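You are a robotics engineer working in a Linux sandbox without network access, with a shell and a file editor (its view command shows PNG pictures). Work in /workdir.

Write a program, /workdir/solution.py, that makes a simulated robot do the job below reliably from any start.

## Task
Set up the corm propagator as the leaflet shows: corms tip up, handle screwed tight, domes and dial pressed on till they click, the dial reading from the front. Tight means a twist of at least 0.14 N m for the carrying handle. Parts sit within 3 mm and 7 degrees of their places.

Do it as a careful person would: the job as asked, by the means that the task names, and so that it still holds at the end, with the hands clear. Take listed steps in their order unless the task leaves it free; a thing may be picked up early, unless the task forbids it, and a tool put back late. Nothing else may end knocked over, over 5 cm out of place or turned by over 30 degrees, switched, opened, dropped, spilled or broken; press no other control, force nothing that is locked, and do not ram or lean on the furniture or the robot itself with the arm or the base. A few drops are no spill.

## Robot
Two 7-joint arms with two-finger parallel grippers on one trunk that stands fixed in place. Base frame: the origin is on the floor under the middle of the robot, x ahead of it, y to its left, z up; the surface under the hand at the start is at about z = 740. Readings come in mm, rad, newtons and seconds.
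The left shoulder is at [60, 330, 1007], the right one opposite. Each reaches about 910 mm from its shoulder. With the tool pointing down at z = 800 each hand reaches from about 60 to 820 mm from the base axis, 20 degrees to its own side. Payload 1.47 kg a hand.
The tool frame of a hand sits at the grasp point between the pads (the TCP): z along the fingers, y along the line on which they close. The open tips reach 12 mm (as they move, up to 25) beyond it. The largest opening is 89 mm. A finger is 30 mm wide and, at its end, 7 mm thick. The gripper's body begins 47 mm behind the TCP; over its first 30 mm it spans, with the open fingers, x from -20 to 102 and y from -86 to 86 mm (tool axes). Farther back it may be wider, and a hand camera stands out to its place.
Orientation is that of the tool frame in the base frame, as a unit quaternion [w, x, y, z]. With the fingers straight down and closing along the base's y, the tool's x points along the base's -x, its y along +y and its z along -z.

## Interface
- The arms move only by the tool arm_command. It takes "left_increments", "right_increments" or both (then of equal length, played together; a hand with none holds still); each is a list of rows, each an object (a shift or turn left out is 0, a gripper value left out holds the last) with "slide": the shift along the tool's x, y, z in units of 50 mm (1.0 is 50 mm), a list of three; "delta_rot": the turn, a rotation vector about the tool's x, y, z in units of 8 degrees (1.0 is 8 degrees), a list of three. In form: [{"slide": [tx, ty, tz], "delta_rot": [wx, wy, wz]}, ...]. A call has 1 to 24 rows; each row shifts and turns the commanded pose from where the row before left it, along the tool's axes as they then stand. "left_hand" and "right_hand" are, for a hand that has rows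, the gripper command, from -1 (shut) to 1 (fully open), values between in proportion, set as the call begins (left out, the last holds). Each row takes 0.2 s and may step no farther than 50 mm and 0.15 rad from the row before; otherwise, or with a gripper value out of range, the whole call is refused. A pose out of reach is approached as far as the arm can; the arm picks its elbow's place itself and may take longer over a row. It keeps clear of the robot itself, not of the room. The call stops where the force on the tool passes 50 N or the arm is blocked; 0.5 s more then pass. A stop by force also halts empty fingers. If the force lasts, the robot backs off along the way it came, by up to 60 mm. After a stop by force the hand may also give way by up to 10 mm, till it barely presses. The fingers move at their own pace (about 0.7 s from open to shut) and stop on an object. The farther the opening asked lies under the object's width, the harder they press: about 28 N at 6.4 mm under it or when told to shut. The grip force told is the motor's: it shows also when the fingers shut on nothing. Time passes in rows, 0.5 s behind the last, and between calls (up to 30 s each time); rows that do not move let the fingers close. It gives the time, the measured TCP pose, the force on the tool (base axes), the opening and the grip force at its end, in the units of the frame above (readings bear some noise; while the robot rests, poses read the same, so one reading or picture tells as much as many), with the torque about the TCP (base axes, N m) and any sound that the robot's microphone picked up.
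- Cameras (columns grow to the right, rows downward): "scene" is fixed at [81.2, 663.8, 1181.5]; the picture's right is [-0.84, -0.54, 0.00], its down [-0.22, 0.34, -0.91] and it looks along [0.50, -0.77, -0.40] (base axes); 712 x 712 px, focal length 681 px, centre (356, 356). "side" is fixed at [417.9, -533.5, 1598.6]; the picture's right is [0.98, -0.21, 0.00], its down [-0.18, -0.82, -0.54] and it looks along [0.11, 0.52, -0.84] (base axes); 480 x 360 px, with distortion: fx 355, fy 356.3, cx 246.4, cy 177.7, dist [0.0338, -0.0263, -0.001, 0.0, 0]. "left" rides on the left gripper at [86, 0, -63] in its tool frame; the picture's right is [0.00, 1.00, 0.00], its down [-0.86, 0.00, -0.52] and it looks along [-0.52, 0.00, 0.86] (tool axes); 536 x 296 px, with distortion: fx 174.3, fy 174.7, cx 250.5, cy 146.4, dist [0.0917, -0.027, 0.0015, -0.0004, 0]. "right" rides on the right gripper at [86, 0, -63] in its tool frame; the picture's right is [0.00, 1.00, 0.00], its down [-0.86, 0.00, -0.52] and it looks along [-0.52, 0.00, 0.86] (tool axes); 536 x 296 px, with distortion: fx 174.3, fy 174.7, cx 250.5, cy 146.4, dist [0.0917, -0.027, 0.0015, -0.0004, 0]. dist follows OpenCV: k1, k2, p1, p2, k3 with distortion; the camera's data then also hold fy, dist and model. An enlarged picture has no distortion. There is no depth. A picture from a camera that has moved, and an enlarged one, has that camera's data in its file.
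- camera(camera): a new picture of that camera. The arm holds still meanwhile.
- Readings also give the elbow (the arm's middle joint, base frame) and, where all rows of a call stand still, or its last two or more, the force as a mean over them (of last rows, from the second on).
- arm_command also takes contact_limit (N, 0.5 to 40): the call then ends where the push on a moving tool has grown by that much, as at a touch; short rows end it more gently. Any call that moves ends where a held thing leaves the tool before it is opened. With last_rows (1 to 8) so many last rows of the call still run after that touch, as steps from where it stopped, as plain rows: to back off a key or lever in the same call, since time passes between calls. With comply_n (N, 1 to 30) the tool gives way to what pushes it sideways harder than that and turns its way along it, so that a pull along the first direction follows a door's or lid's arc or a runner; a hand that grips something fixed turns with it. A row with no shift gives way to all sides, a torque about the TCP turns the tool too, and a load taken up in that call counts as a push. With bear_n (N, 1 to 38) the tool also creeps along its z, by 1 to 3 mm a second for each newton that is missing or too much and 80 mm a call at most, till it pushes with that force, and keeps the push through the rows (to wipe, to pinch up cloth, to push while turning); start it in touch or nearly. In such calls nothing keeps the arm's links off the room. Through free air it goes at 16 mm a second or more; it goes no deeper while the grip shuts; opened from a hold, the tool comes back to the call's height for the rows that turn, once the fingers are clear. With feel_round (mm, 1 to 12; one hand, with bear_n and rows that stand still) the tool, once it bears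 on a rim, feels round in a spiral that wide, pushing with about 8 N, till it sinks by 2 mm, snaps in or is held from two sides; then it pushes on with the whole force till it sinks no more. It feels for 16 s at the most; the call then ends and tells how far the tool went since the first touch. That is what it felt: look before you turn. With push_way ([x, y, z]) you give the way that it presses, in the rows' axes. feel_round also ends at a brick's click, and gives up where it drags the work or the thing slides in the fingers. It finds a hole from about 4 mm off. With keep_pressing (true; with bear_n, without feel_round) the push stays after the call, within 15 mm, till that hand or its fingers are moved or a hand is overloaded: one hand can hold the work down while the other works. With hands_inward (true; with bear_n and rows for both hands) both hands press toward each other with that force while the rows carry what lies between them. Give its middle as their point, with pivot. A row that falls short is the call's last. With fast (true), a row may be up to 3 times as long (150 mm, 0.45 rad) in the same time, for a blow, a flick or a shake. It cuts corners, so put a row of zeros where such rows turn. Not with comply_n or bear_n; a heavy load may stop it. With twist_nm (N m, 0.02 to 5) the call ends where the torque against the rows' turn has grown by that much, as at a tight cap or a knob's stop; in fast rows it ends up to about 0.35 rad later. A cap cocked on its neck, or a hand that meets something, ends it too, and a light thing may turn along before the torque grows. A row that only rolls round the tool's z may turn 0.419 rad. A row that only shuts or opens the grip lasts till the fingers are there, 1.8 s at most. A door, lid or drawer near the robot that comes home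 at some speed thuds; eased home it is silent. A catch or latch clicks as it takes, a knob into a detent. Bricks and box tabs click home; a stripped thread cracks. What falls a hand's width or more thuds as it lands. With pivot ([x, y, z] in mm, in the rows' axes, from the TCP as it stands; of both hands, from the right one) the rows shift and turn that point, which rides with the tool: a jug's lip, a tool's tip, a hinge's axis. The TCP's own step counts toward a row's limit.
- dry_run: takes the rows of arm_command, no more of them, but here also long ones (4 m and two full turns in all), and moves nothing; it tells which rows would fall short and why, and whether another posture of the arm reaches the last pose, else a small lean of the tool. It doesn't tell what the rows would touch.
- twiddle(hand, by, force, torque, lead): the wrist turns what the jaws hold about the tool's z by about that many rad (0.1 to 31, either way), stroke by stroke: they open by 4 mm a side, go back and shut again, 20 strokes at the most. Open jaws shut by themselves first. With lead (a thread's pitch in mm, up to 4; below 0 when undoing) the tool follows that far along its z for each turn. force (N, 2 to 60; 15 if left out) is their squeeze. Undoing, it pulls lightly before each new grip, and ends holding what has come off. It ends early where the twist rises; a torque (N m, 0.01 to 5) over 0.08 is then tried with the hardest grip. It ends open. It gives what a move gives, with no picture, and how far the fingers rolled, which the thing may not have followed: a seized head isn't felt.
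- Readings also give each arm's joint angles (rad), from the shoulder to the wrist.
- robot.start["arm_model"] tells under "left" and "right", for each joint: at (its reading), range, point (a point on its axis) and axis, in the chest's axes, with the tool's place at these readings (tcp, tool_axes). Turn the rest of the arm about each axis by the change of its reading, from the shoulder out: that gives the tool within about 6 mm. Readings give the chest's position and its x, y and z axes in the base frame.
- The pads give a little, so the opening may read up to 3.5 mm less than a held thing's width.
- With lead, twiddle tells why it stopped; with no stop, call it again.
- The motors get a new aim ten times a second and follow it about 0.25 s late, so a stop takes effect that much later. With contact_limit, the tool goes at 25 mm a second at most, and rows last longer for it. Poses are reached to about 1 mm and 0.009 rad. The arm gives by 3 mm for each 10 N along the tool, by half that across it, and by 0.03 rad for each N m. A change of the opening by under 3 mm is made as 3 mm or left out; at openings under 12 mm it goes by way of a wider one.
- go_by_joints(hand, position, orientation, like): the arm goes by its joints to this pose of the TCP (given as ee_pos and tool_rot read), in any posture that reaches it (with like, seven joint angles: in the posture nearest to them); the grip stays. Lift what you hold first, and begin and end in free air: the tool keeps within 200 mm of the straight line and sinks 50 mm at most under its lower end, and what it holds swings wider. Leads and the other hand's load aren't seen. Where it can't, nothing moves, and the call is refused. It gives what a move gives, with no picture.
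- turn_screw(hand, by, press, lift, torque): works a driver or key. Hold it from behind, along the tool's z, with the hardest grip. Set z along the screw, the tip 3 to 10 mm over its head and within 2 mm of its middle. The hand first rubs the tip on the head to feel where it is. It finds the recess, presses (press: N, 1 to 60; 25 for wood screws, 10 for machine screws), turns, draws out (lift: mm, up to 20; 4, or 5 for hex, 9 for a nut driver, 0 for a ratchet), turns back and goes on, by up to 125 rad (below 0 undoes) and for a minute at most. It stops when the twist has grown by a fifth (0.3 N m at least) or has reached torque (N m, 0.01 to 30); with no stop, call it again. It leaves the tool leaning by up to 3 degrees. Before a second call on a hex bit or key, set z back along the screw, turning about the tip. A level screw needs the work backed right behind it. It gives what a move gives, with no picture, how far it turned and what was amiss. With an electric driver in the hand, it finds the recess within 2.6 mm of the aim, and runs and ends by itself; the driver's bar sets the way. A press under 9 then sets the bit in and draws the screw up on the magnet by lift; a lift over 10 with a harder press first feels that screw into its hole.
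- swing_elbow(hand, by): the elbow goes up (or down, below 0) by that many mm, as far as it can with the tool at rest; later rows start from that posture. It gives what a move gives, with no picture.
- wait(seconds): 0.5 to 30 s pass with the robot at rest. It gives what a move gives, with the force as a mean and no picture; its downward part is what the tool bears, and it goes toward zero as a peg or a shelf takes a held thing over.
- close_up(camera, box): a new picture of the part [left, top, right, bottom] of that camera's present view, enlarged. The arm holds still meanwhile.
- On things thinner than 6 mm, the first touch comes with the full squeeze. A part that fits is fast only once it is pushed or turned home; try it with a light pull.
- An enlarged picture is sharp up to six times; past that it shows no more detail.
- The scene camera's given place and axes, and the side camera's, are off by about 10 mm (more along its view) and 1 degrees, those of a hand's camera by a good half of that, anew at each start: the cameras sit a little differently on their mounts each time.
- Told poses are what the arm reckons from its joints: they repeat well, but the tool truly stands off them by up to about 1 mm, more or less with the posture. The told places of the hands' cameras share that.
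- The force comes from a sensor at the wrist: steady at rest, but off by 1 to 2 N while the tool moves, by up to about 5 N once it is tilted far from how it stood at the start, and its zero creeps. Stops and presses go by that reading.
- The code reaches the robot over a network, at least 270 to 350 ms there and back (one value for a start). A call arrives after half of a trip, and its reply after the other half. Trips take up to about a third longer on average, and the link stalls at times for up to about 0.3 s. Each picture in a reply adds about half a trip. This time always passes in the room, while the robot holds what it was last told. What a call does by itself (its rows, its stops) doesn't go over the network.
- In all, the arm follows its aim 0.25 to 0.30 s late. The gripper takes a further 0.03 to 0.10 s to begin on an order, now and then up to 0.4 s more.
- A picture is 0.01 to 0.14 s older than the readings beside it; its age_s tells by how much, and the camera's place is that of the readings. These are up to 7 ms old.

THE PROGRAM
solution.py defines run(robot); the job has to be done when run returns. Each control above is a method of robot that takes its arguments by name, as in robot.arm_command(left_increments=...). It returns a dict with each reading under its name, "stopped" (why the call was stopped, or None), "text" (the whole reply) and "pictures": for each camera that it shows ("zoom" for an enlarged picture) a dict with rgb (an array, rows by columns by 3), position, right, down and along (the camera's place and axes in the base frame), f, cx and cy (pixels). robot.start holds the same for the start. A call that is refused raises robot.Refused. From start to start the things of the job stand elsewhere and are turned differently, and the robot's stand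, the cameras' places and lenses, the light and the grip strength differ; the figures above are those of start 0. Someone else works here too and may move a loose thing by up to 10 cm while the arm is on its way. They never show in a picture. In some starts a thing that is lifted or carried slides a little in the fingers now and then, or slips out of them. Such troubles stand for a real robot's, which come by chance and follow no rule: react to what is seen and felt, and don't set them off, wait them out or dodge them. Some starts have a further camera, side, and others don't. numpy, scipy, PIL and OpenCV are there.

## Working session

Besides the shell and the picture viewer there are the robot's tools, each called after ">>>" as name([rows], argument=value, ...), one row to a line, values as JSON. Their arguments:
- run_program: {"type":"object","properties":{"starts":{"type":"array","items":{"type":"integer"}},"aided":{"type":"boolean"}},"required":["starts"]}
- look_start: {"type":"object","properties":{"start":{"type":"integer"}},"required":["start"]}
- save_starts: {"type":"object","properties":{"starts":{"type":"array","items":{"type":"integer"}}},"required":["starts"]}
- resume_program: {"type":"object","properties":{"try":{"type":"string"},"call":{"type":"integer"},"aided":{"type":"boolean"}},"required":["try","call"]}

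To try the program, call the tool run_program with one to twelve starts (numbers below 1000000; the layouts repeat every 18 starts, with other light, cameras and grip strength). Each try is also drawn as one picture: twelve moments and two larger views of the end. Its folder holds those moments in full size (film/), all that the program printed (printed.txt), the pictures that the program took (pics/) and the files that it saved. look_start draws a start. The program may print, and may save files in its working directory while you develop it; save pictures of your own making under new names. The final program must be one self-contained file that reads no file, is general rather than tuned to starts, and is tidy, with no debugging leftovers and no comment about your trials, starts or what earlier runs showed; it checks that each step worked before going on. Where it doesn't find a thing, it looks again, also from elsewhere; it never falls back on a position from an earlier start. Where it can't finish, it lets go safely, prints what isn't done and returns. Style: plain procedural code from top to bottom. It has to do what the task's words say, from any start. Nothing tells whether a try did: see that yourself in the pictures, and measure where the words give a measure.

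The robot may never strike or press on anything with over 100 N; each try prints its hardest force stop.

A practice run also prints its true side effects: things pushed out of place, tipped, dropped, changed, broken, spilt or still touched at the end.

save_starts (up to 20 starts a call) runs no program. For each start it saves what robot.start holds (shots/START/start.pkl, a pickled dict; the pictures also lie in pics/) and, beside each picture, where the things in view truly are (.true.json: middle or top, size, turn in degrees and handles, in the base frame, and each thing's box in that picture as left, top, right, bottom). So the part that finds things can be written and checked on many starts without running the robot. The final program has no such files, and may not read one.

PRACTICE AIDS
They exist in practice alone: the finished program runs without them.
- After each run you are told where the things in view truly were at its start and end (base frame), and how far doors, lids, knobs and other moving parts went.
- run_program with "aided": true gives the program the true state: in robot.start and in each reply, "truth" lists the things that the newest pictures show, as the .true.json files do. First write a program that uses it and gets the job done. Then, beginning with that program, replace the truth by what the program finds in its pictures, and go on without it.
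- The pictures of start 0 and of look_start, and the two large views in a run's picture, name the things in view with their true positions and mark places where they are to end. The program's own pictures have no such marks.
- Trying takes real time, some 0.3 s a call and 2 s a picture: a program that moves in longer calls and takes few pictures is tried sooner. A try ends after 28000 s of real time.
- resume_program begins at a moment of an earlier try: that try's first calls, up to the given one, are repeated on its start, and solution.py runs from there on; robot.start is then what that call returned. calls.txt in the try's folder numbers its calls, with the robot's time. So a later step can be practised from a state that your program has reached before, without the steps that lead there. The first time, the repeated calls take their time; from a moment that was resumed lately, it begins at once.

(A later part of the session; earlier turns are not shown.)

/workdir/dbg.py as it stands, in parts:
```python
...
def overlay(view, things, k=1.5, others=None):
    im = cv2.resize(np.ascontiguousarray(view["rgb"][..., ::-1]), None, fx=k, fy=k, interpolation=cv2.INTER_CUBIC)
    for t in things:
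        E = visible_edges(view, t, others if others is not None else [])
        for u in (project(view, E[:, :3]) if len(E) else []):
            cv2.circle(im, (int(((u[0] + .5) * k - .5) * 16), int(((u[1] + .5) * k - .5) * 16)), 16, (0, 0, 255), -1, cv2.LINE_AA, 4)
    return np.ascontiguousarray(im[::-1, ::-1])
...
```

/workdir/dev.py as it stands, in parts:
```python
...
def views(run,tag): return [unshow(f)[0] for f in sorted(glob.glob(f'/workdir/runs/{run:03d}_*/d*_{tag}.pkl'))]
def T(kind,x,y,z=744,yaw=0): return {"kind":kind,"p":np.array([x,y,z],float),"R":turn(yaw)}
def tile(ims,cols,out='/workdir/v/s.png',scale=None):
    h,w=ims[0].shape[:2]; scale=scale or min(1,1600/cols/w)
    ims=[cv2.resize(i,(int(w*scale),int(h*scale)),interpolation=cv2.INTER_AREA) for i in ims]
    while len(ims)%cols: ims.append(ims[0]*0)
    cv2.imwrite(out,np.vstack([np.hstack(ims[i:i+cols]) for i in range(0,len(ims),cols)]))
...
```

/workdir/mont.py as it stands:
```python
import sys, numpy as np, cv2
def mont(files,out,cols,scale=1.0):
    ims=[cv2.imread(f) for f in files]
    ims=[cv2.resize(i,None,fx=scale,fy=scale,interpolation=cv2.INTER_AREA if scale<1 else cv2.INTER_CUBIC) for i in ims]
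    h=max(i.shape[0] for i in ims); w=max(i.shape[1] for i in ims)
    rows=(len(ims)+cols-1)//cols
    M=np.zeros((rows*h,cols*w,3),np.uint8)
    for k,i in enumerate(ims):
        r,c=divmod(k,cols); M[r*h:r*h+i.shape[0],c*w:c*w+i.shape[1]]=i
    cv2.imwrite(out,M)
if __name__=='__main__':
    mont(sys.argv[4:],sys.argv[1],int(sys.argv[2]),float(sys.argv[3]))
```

View /workdir/v/s.png

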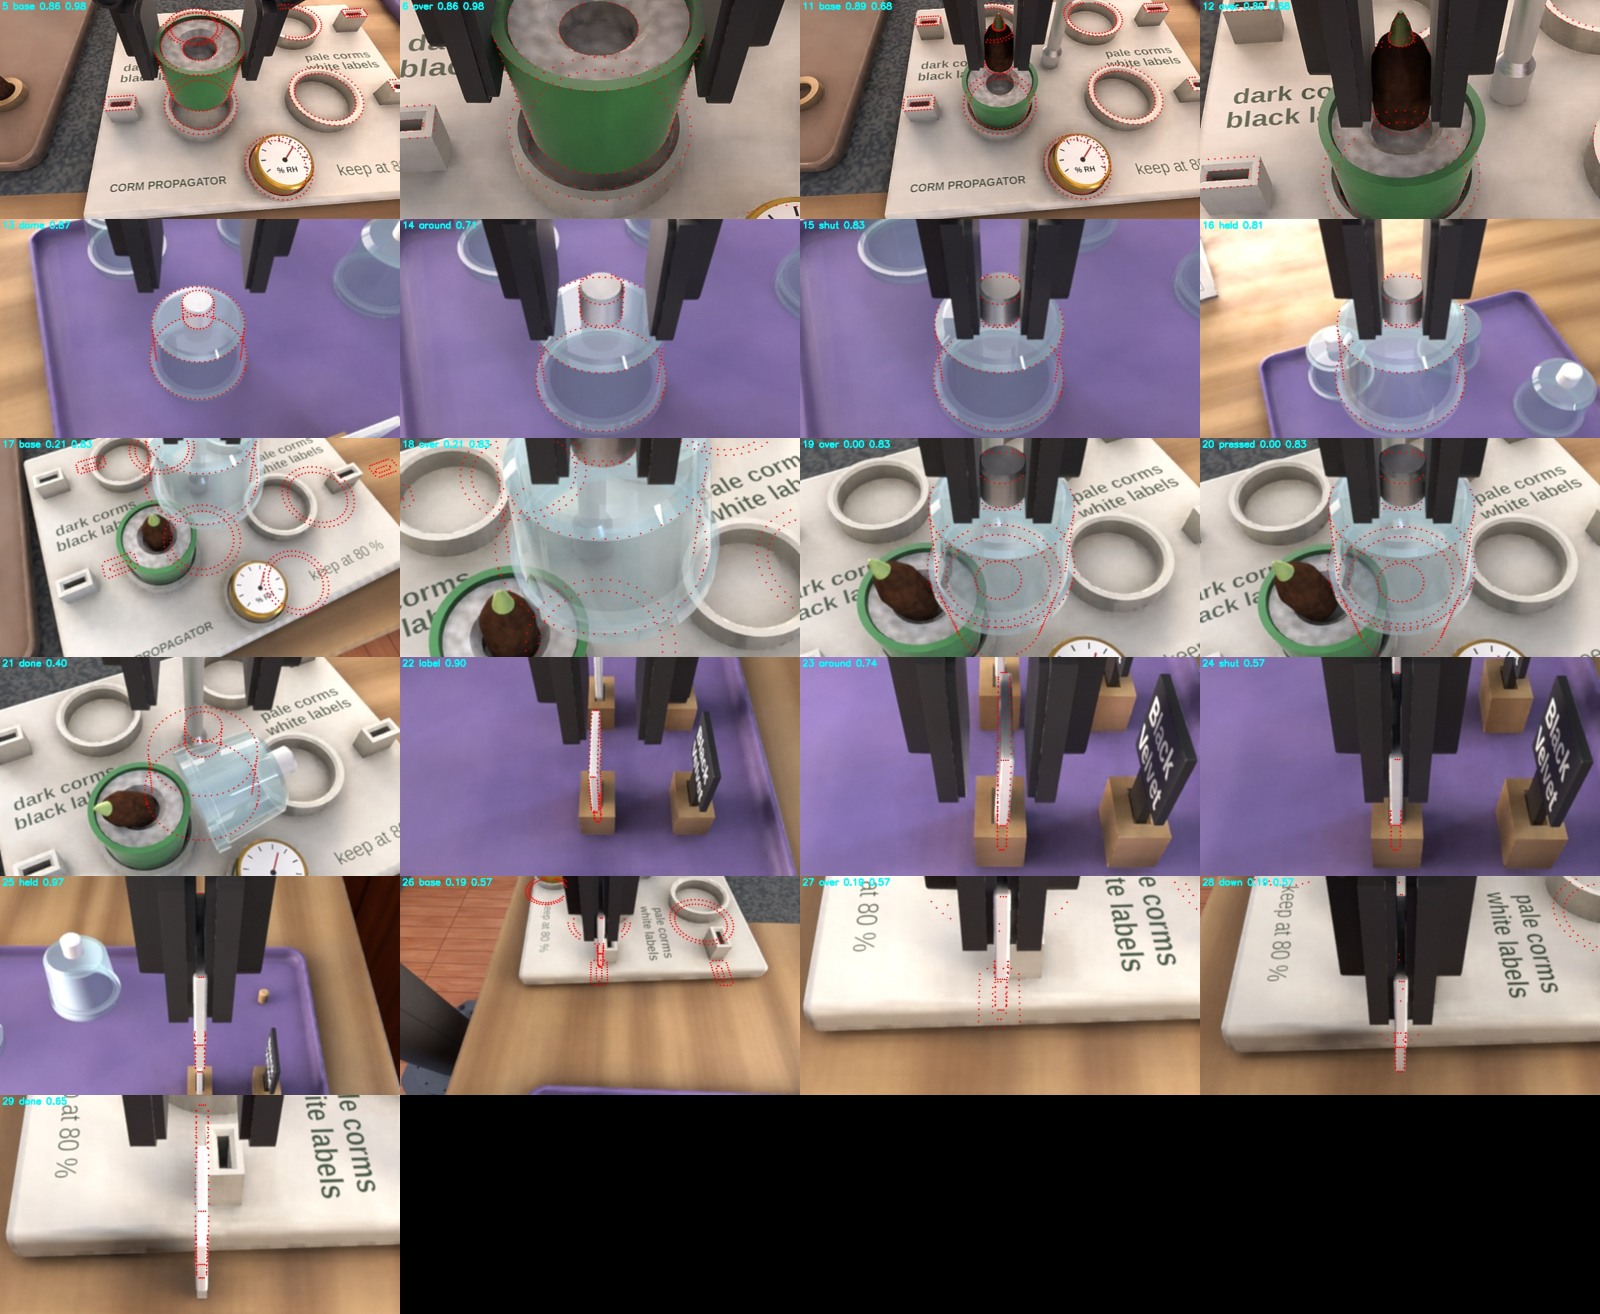

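```bash
cd /workdir && cat > /tmp/a.py <<'EOF'
exec(open('/workdir/dev.py').read())
ims=[]
for run,tag in ((8,'handle'),(14,'dial'),(14,'around'),(14,'held')):
    v=views(run,tag)[0]; ims.append(overlay(v,[T("dome",577,-355),T("dome",590,-390)],1.5))
tile(ims,2)
EOF
python3 /tmp/a.py; sed -n '105,135p' runs/018_start0/calls.txt | head -0; grep -n "52[0-9]\.\|53[0-9]\." runs/018_start0/calls.txt
```

```text
237:237 520.7 s arm_command
238:238 522.2 s arm_command
239:239 524.3 s arm_command
240:240 526.0 s arm_command
241:241 526.4 s close_up
242:242 528.1 s arm_command
243:243 529.7 s arm_command
244:244 531.3 s arm_command
245:245 531.6 s close_up
246:246 533.5 s arm_command
247:247 533.9 s close_up
248:248 536.3 s arm_command
249:249 538.4 s arm_command
250:250 538.8 s close_up
```

View /workdir/v/s.png

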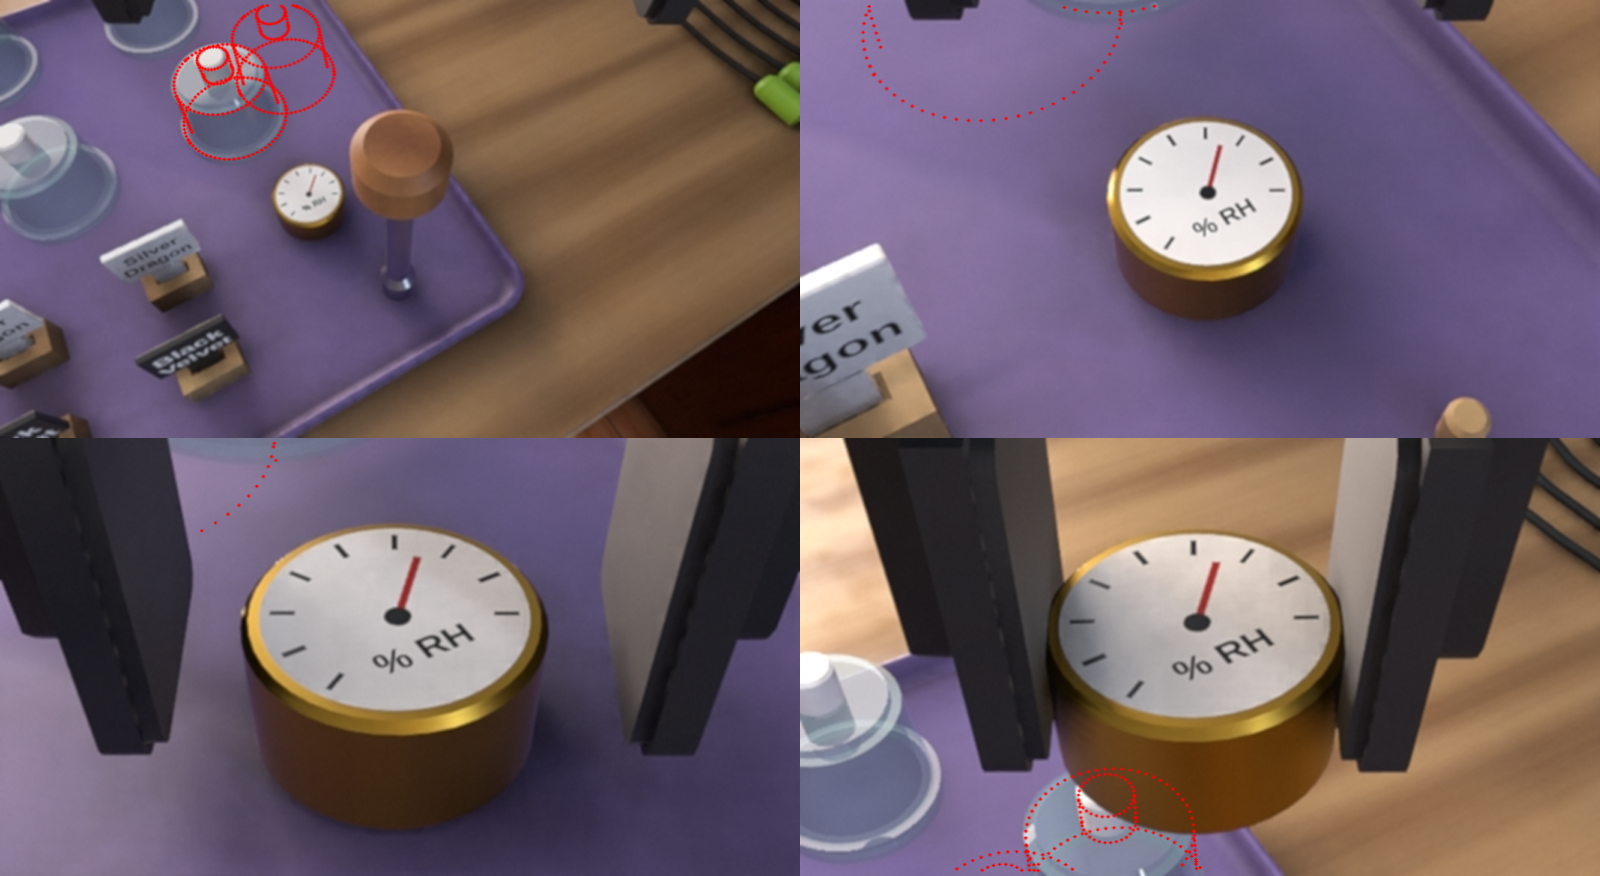

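```bash
cd /workdir; ls; wc -l *.py; cat mk.sh; cat p1_shapes.py
```

```text
c0L.npy
c0R.npy
dbg.py
dev.py
fitbase.py
fitfing.py
geo.py
lib0.py
lib1.py
mk.sh
mont.py
p1_shapes.py
p2_fit.py
p3_move.py
pics
runs
sheet.py
shots
solution.py
start0
tv.py
v
vis0.py
x1.py
x2.py
x3.py
x4.py
x5.py
x6.py
x7.py
x8.py
xlib.py
   37 dbg.py
   48 dev.py
   37 fitbase.py
   44 fitfing.py
   72 geo.py
   51 lib0.py
   63 lib1.py
   12 mont.py
  176 p1_shapes.py
  128 p2_fit.py
  105 p3_move.py
   12 sheet.py
  566 solution.py
   27 tv.py
   55 vis0.py
   63 x1.py
   55 x2.py
   19 x3.py
  113 x4.py
   18 x5.py
   14 x6.py
   30 x7.py
   51 x8.py
   69 xlib.py
 1865 total
cat p1_shapes.py p2_fit.py dbg.py p3_move.py xlib.py $1 > solution.py
import numpy as np
import cv2
from scipy import ndimage
from scipy.spatial.transform import Rotation as Rot

UP = np.array([0.0, 0.0, 1.0])
SIDE = {"left": 1, "right": -1}
OPEN = 88.8

# ---------------------------------------------------------------- shapes
# All sizes are in mm. A thing's origin is the middle of its foot; that of the base lies under
# its stud, with x to the right and y to the back. Round parts are given as (height, radius).
PROFILES = {
    "cup": [(0, 19.5), (36, 23.5)],
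    "corm": [(0, 6), (2, 8), (19, 8), (25, 5.8), (27, 3), (34, 0.6)],
    "dome": [(0, 26.8), (5.4, 26.8), (5.5, 23.5), (36.3, 22), (39.8, 19), (40, 7), (50.5, 7), (52, 5.8)],
    "dial": [(0, 17), (16, 17), (17.3, 15.5)],
    "handle": [(0, 7.5), (13.5, 7.5), (18, 4.75), (93, 4.75), (96, 15), (110.5, 15), (114.7, 11)],
}
CORNERS = [(-1, -1), (1, -1), (-1, 1), (1, 1)]
PLATE = 16.0
RINGS = [np.array([45.0 * i, 42.0 * j, PLATE]) for i, j in CORNERS]
SLOTS = [np.array([100.0 * i, 42.0 * j, PLATE]) for i, j in CORNERS]
DIAL_RING = np.array([0.0, -90.0, PLATE])


def turn(degrees):
    c, s = np.cos(np.radians(degrees)), np.sin(np.radians(degrees))
    return np.array([[c, -s, 0], [s, c, 0], [0, 0, 1.0]])


def unit(v):
    return v / (np.linalg.norm(v, axis=-1, keepdims=True) + 1e-12)


def wrap(degrees):
    return (degrees + 180) % 360 - 180


def yaw_of(R):
    return np.degrees(np.arctan2(R[1, 0], R[0, 0]))


def lean_of(R):
    return np.degrees(np.arccos(np.clip(R[2, 2], -1, 1)))


def to_world(frame, P):
    return np.asarray(P, float) @ frame["R"].T + frame["p"]


def to_local(frame, P):
    return (np.asarray(P, float) - frame["p"]) @ frame["R"]


def tip_z(gap):
    """How far the fingertips reach beyond the TCP at this opening."""
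    return np.sqrt(55.0 ** 2 - (35.5 - (OPEN - gap) / 2) ** 2) - 30.0


def box_distance(P, middle, half):
    d = np.abs(P - middle) - half
    return np.linalg.norm(np.maximum(d, 0), axis=-1) + np.minimum(d.max(-1), 0)


def round_distance(P, profile):
    z, r = np.array(profile, float).T
    side = np.hypot(P[..., 0], P[..., 1]) - np.interp(P[..., 2], z, r)
    d = np.stack([side, np.maximum(z[0] - P[..., 2], P[..., 2] - z[-1])], -1)
    return np.linalg.norm(np.maximum(d, 0), axis=-1) + np.minimum(d.max(-1), 0)


def hand_boxes(gap):
    """The gripper as boxes (middle, half sizes) in the tool frame."""
    tip, y = tip_z(gap), gap / 2
    knuckle = 51 + 0.42 * gap
    boxes = [((0, 0, -62), (24, 50, 15)), ((0, 0, -150), (37, 50, 73)),
             ((-44, 0, -99), (12, 18, 20)), ((90, 0, -80), (16, 13, 18)), ((56, 0, -108), (22, 6, 18))]
    for s in (-1, 1):
        boxes += [((0, s * (y + 3.5), tip - 20), (16, 3.5, 20)),
                  ((0, s * (y + 10), tip - 27), (10, 3.5, 17)),
                  ((0, s * (y + 10), tip - 50), (15, 11, 10)),
                  ((0, s * (y + knuckle) / 2, tip - 66), (8, (knuckle - y) / 2, 16))]
    return [(np.array(m, float), np.array(h, float)) for m, h in boxes]


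def distance(thing, P):
    """Rough signed distance of world points from a thing."""
    Q, kind = to_local(thing, P), thing["kind"]
    if kind == "hand":
        parts = [box_distance(Q, m, h) for m, h in hand_boxes(thing["gap"])]
    elif kind == "label":
        parts = [box_distance(Q, (0, 0, 13), (6, 1.5, 13)), box_distance(Q, (0, 0, 38), (16, 1.5, 12))]
    elif kind == "base":
        parts = [box_distance(Q, (0, -15, 8), (120, 97.5, 8)), round_distance(Q, [(16, 4), (26.5, 4), (28, 2.7)])]
        parts += [box_distance(Q, s + (0, 0, 8), (10.2, 5.6, 8)) for s in SLOTS]
        for c, inner, outer, top in [(c, 22.5, 25.5, 11) for c in RINGS] + [(DIAL_RING, 18.2, 20.5, 6)]:
            wall = round_distance(Q - c, [(0, outer), (top, outer)])
            parts.append(np.maximum(wall, inner - np.hypot(Q[..., 0] - c[0], Q[..., 1] - c[1])))
    else:
        parts = [round_distance(Q, PROFILES[kind])]
    return np.min(parts, axis=0)


# An outline is an array of edge samples: point, direction of the edge, way to its brighter side.
def circle(middle, radius, bright=0, count=48):
    a = np.arange(count) * 2 * np.pi / count
    out = np.c_[np.cos(a), np.sin(a), 0 * a]
    return np.c_[np.add(middle, radius * out), np.cross(UP, out), out * bright]


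def line(a, b, bright=(0, 0, 0), step=2.0):
    a, b = np.array(a, float), np.array(b, float)
    count = max(2, int(np.linalg.norm(b - a) / step))
    s = (np.arange(count)[:, None] + 0.5) / count
    return np.c_[a + s * (b - a), np.tile(unit(b - a), (count, 1)), np.tile(bright, (count, 1))]


def rectangle(middle, hx, hy, bright=0, cut=1.0, step=2.0):
    sides = []
    for s in (-1, 1):
        sides.append(line((cut - hx, s * hy, 0), (hx - cut, s * hy, 0), (0, s * bright, 0), step))
        sides.append(line((s * hx, cut - hy, 0), (s * hx, hy - cut, 0), (s * bright, 0, 0), step))
    sides = np.vstack(sides)
    sides[:, :3] += middle
    return sides


def flanks(eye, low, high, step=2.0):
    """The two silhouette lines of a cone between two (height, radius) pairs."""
    (z0, r0), (z1, r1) = low, high
    ratio = (r0 + (r1 - r0) * (eye[2] - z0) / (z1 - z0)) / max(np.hypot(eye[0], eye[1]), 1e-6)
    if abs(ratio) > 0.9:
        return np.zeros((0, 9))
    lines = []
    for s in (-1, 1):
        a = np.arctan2(eye[1], eye[0]) + s * np.arccos(ratio)
        out = np.array([np.cos(a), np.sin(a), 0])
        lines.append(line(r0 * out + z0 * UP, r1 * out + z1 * UP, step=step))
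    return np.vstack(lines)


def outline(thing, eye):
    """The edges of a thing in its own frame, for an eye at that place."""
    kind = thing["kind"]
    if kind == "hand":
        tip, y, edges = tip_z(thing["gap"]), thing["gap"] / 2, []
        for s in (-1, 1):
            edges += [line((15.3, s * (y + 7.2), tip - 13), (15.3, s * (y + 7.2), tip - 3), (0, s, 0), 1),
                      line((15.3, s * (y + 2.5), tip - 1.5), (15.3, s * (y + 6), tip - 1.5), UP, 0.4),
                      line((-12, s * y, tip - 0.7), (12, s * y, tip - 0.7), UP),
                      line((-15, s * y, tip - 25), (-15, s * y, tip - 6), (-1, 0, 0))]
    elif kind == "base":
        edges = [circle(DIAL_RING + 6 * UP, 20.5, -1), circle(DIAL_RING + 5.3 * UP, 17.4, 1)]
        for ring, slot in zip(RINGS, SLOTS):
            edges += [circle(ring + 11 * UP, 25.5, -1), circle(ring + 9.8 * UP, 21.25, 1),
                      rectangle(slot + 16.1 * UP, 10.25, 5.6, -1), rectangle(slot + 14.7 * UP, 6.5, 1.87, 1)]
    elif kind == "label":
        edges = []
        for y in (-1.5, 1.5):
            edges += [line((-15, y, 50), (15, y, 50))]
            for s in (-1, 1):
                edges += [line((s * 16, y, 27), (s * 16, y, 49)), line((s * 7, y, 26), (s * 15, y, 26)),
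                          line((s * 6, y, 1), (s * 6, y, 25)), line((s * 0.5, y, 0), (s * 5.5, y, 0))]
        edges += [line((s * 16, -1, z), (s * 16, 1, z), step=0.5) for s in (-1, 1) for z in (26, 50)]
        edges += [line((s * 6, -1, 0), (s * 6, 1, 0), step=0.5) for s in (-1, 1)]
    else:
        shape = PROFILES[kind]
        edges = [flanks(eye, a, b) for a, b in zip(shape, shape[1:]) if b[0] - a[0] > 3]
        rims = {"cup": [(0.8, 19.6, 0), (36, 23.45, 0), (34, 19.9, -1), (31, 8.9, 1)],
                "corm": [(2, 8, 0), (27, 3, 0)],
                "dome": [(5.4, 26.8, 0), (36.3, 22, 0), (40.3, 7, -1), (50.5, 7, -1)],
                "dial": [(0, 17, 0), (16, 16.9, 0), (17.3, 14.8, -1)],
                "handle": [(0, 7.5, 0), (96, 14.9, 0), (110.5, 14.9, 0), (114.7, 11, 0)]}[kind]
        edges += [circle(z * UP, r, bright, int(16 + 2 * r)) for z, r, bright in rims]
    return np.vstack(edges)
```

```bash
cd /workdir; cat p2_fit.py; cat p3_move.py
```

```text
# ---------------------------------------------------------------- pictures
def make_view(picture):
    left, _, right = np.linalg.svd(np.c_[picture["right"], picture["down"], picture["along"]])
    return {"p": np.array(picture["position"], float), "R": left @ right, "rgb": picture["rgb"],
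            "f": picture["f"], "fy": picture.get("fy", picture["f"]), "cx": picture["cx"],
            "cy": picture["cy"], "dist": picture.get("dist", np.zeros(5)), "hands": []}


def project(view, P):
    c = to_local(view, P)
    z = np.maximum(c[..., 2], 1.0)
    x, y = c[..., 0] / z, c[..., 1] / z
    if np.any(view["dist"]):
        k1, k2, p1, p2, k3 = view["dist"]
        r2 = np.minimum(x * x + y * y, 3.2)
        gain = 1 + r2 * (k1 + r2 * (k2 + r2 * k3))
        x, y = (x * gain + 2 * p1 * x * y + p2 * (r2 + 2 * x * x),
                y * gain + p1 * (r2 + 2 * y * y) + 2 * p2 * x * y)
    return np.stack([view["cx"] + view["f"] * x, view["cy"] + view["fy"] * y], -1)


def in_picture(view, uv, border=3):
    height, width = view["rgb"].shape[:2]
    return (uv.min(-1) > border) & (uv[..., 0] < width - 1 - border) & (uv[..., 1] < height - 1 - border)


def hidden(view, P, things, margin, start=0.0):
    """Which points have one of the things between them and the camera."""
    steps = start + np.r_[np.arange(0, 12, 1.5), np.arange(12, 130, 4.0)]
    way = view["p"] - P
    steps = np.minimum(steps, np.linalg.norm(way, axis=1)[:, None] - 45)
    ray = P[:, None] + unit(way)[:, None] * steps[..., None]
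    result = np.zeros(len(P), bool)
    for thing in things:
        reach = {"base": 170, "hand": 130, "handle": 120}.get(thing["kind"], 60)
        near = np.linalg.norm(ray - thing["p"], axis=-1) < reach
        blocked = np.zeros(near.shape, bool)
        blocked[near] = distance(thing, ray[near]) < margin
        result |= blocked.any(1)
    return result


def visible_edges(view, thing, others):
    E = outline(thing, to_local(thing, view["p"]))
    E = np.c_[to_world(thing, E[:, :3]), E[:, 3:6] @ thing["R"].T, E[:, 6:] @ thing["R"].T]
    E = E[in_picture(view, project(view, E[:, :3]))]
    if thing["kind"] == "hand" or not len(E):
        return E
    keep = ~hidden(view, E[:, :3], view["hands"] + list(others), 0.8)
    if thing["kind"] == "dome":
        keep &= ~((to_local(thing, E[:, :3])[:, 2] > 40) & hidden(view, E[:, :3], [thing], -0.3, 1.5))
    elif thing["kind"] == "cup":
        inner = np.hypot(*to_local(thing, E[:, :3])[:, :2].T) < 20.4
        high = to_local(thing, E[:, :3])[:, 2] > 25
        ray = unit(to_local(thing, view["p"]) - to_local(thing, E[:, :3]))
        rise = (36 - to_local(thing, E[:, :3])[:, 2]) / np.maximum(ray[:, 2], 0.05)
        mouth = np.hypot(*(to_local(thing, E[:, :3]) + ray * rise[:, None])[:, :2].T)
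        keep &= np.where(inner & high, mouth < 21.4, ~hidden(view, E[:, :3], [thing], -0.3, 1.5))
    elif thing["kind"] != "base":
        keep &= ~hidden(view, E[:, :3], [thing], -0.2, 1.0)
    return E[keep]


def find_edges(view, E, reach):
    """The nearest clear edge in the picture across each sample: place, normal, weight, px per mm."""
    P = E[:, :3]
    uv = project(view, P)
    along = unit(project(view, P + 0.2 * E[:, 3:6]) - uv)
    normal = np.c_[along[:, 1], -along[:, 0]]
    normal[((project(view, P + 0.2 * E[:, 6:]) - uv) * normal).sum(1) < 0] *= -1
    scale = view["f"] / to_local(view, P)[:, 2]
    span = np.maximum(reach * scale, 2.0)
    blur = max(0.7, np.median(span) / 10)
    image = cv2.GaussianBlur(view["rgb"].astype(np.float32), (0, 0), blur)
    ticks = np.linspace(-1, 1, 31)
    profile = 0
    for k in (-1.5, 0, 1.5):
        q = uv[:, None] + (ticks * span[:, None])[..., None] * normal[:, None] + k * along[:, None]
        q = q.astype(np.float32)
        profile = profile + cv2.remap(image, q[..., 0], q[..., 1], cv2.INTER_CUBIC,
                                      borderMode=cv2.BORDER_REPLICATE) / 3
    slope = (profile[:, 2:] - profile[:, :-2]) / (span[:, None, None] * 2 / 15) * 2.5 * np.hypot(blur, 1)
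    step = np.where(E[:, 6:].any(1)[:, None], slope.mean(2), np.sqrt((slope ** 2).mean(2)))
    peak = (step[:, 1:-1] >= step[:, 2:]) & (step[:, 1:-1] >= step[:, :-2])
    score = peak * np.sqrt(np.maximum(step[:, 1:-1], 0)) * np.exp(-ticks[2:-2] ** 2)
    i, rows = score.argmax(1) + 1, np.arange(len(P))
    a, b, c = step[rows, i - 1], step[rows, i], step[rows, i + 1]
    shift = (ticks[i + 1] + np.clip(0.5 * (a - c) / (a - 2 * b + c - 1e-9), -1, 1) / 15) * span
    found = uv + shift[:, None] * normal
    weight = np.clip((b - 3) / 10, 0, 1) * (score.max(1) > 0) * in_picture(view, found)
    return found, normal, weight, scale


def fit(thing, views, spread, reaches=(3, 2, 1.2, 0.8), others=(), axes=np.eye(3), pivot=None):
    """Moves a copy of the thing till its edges match the pictures. spread is the leeway along and
    about the axes, in mm and degrees. The copy's 'match' is the share of its edges that were found."""
    pivot = thing["p"] if pivot is None else pivot
    spread = np.r_[spread[:3], np.radians(spread[3:])]
    free = np.flatnonzero(spread)

    def posed(x):
        R = Rot.from_rotvec(axes @ (x * spread)[3:]).as_matrix()
        return dict(thing, p=pivot + R @ (thing["p"] - pivot) + axes @ (x * spread)[:3], R=R @ thing["R"])

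    def misfit(x):
        moved = posed(x)
        return np.concatenate([((project(view, to_world(moved, P)) - found) * normal).sum(1) / scale
                               for view, P, found, normal, _, scale in seen])

    x, error, weight, scale = np.zeros(6), np.zeros(0), np.zeros(0), np.ones(0)
    for reach in reaches:
        seen, moved = [], posed(x)
        for view in views:
            E = visible_edges(view, moved, others)
            if len(E):
                seen.append((view, to_local(moved, E[:, :3])) + find_edges(view, E, reach))
        if not seen:
            return dict(thing, match=0.0, count=0)
        weight, scale = (np.concatenate([s[k] for s in seen]) for k in (4, 5))
        for _ in range(4):
            error = misfit(x)
            J = np.array([(misfit(x + 1e-3 * np.eye(6)[k]) - error) / 1e-3 for k in free]).T.reshape(len(error), -1)
            w = weight / (1 + (error / (0.25 * reach)) ** 2) / 0.5 ** 2
            x[free] -= np.linalg.solve(J.T @ (J * w[:, None]) + np.eye(len(free)), J.T @ (w * error) + x[free])
    good = weight * (np.abs(misfit(x)) < np.maximum(0.5, 0.8 / scale))
    return dict(posed(x), match=float(good.mean()), count=len(good))


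# ---------------------------------------------------------------- arms
STATE = {}
ARMS = {"left": {}, "right": {}}


def orient(yaw, tilt):
    """Tool pointing down, its camera side turned away from 'yaw', its fingers leant toward it by 'tilt'."""
    return Rot.from_euler("ZY", [yaw, -tilt], degrees=True).as_matrix() @ np.diag([-1.0, 1.0, -1.0])


def note(reply):
    for hand, arm in ARMS.items():
        w, x, y, z = reply[hand + "_tool_rot"]
        arm.update(p=np.array(reply[hand + "_ee_pos"], float), R=Rot.from_quat([x, y, z, w]).as_matrix(),
                   gap=reply[hand + "_finger_gap"], force=np.array(reply[hand + "_ft_force"], float),
                   joints=reply[hand + "_joint angles"])
    STATE["reply"] = reply
    return reply


def heading(hand, p):
    return np.degrees(np.arctan2(p[1] - 330 * SIDE[hand], p[0] - 60))


def take_aim_from_reading(hand):
    arm = ARMS[hand]
    yaw = np.degrees(np.arctan2(-arm["R"][0, 1], arm["R"][1, 1]))
    rough = heading(hand, arm["p"]) + SIDE[hand] * (np.degrees(arm["joints"][6]) + 180)
    rough = arm.get("yaw", rough) if abs(wrap(yaw - arm.get("yaw", yaw))) < 5 else rough
    z = turn(-yaw) @ arm["R"][:, 2]
    arm.update(aim=arm["p"].copy(), aim_R=arm["R"].copy(), yaw=rough + wrap(yaw - rough),
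               tilt=np.degrees(np.arctan2(z[0], -z[2])))


def move(hand, p=None, yaw=None, tilt=None, gap=None, step=45.0, still=2, **options):
    arm = ARMS[hand]
    p = arm["aim"] if p is None else np.array(p, float)
    yaw = arm["yaw"] if yaw is None else yaw
    tilt = arm["tilt"] if tilt is None else tilt
    count = int(max(1, np.ceil(np.linalg.norm(p - arm["aim"]) / step),
                    np.ceil(np.hypot(yaw - arm["yaw"], tilt - arm["tilt"]) / 8)))
    rows, at, R = [], arm["aim"], arm["aim_R"]
    for s in np.arange(1, count + 1) / count:
        next_p = arm["aim"] + s * (p - arm["aim"])
        next_R = orient(arm["yaw"] + s * (yaw - arm["yaw"]), arm["tilt"] + s * (tilt - arm["tilt"]))
        rows.append({"slide": ((next_p - at) @ R / 50).tolist(),
                     "delta_rot": (Rot.from_matrix(R.T @ next_R).as_rotvec(degrees=True) / 8).tolist()})
        at, R = next_p, next_R
    rows += [{}] * still
    if gap is not None:
        options[hand + "_hand"] = float(np.clip(2 * gap / OPEN - 1, -1, 1))
    for first in range(0, len(rows), 24):
        reply = note(STATE["robot"].arm_command(**{hand + "_increments": rows[first:first + 24]}, **options))
        if reply["stopped"] or "out of reach" in reply["text"] or "bear_n" in options or "comply_n" in options:
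            take_aim_from_reading(hand)
            return reply
    arm.update(aim=at, aim_R=R, yaw=yaw, tilt=tilt)
    return reply


def tool(hand):
    return {"kind": "hand", "p": ARMS[hand]["p"], "R": ARMS[hand]["R"], "gap": ARMS[hand]["gap"]}


def hand_view(hand, picture):
    """A view from a hand's camera, set where the calibration says the camera really sits."""
    arm = ARMS[hand]
    return dict(make_view(picture), p=to_world(arm, arm["mount"]["p"]), R=arm["R"] @ arm["mount"]["R"],
                hands=[tool(hand)])


def look(hand, P, size):
    """An enlarged picture that takes in a ball of that size round the point."""
    arm = ARMS[hand]
    lens = dict(arm["lens"], p=to_world(arm, arm["mount"]["p"]), R=arm["R"] @ arm["mount"]["R"])
    height, width = lens["rgb"].shape[:2]
    uv = project(lens, P + size / 2 * unit(np.array([[i, j, k] for i in (-1, 0, 1) for j in (-1, 0, 1) for k in (-1, 0, 1)], float)))
    half = np.array([width, height]) * np.clip((np.ptp(uv, axis=0) / (width, height)).max(), 1 / 6, 0.98) / 2
    middle = np.clip((uv.min(0) + uv.max(0)) / 2, half, (width, height) - half)
    reply = STATE["robot"].close_up(camera=hand, box=np.r_[middle - half, middle + half].tolist())
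    return hand_view(hand, reply["pictures"]["zoom"])


def begin(robot):
    STATE["robot"] = robot
    note(robot.start)
    for hand, arm in ARMS.items():
        take_aim_from_reading(hand)
        lens = make_view(robot.start["pictures"][hand])
        mount = {"p": to_local(arm, lens["p"]), "R": arm["R"].T @ lens["R"]}
        arm.update(lens=lens, told_mount=mount, mount=dict(mount))


def settle(hand, p, within=0.4):
    """Goes to p and trims the aim till the measured pose is there."""
    arm, p = ARMS[hand], np.array(p, float)
    move(hand, p)
    for attempt in range(4):
        miss = p - arm["p"]
        if np.linalg.norm(miss * (1, 1, 0.5)) < within + 0.1 * attempt:
            break
        arm["aim"] = p - miss * (1.0 if attempt == 0 else 0.7)
        move(hand, p)
```

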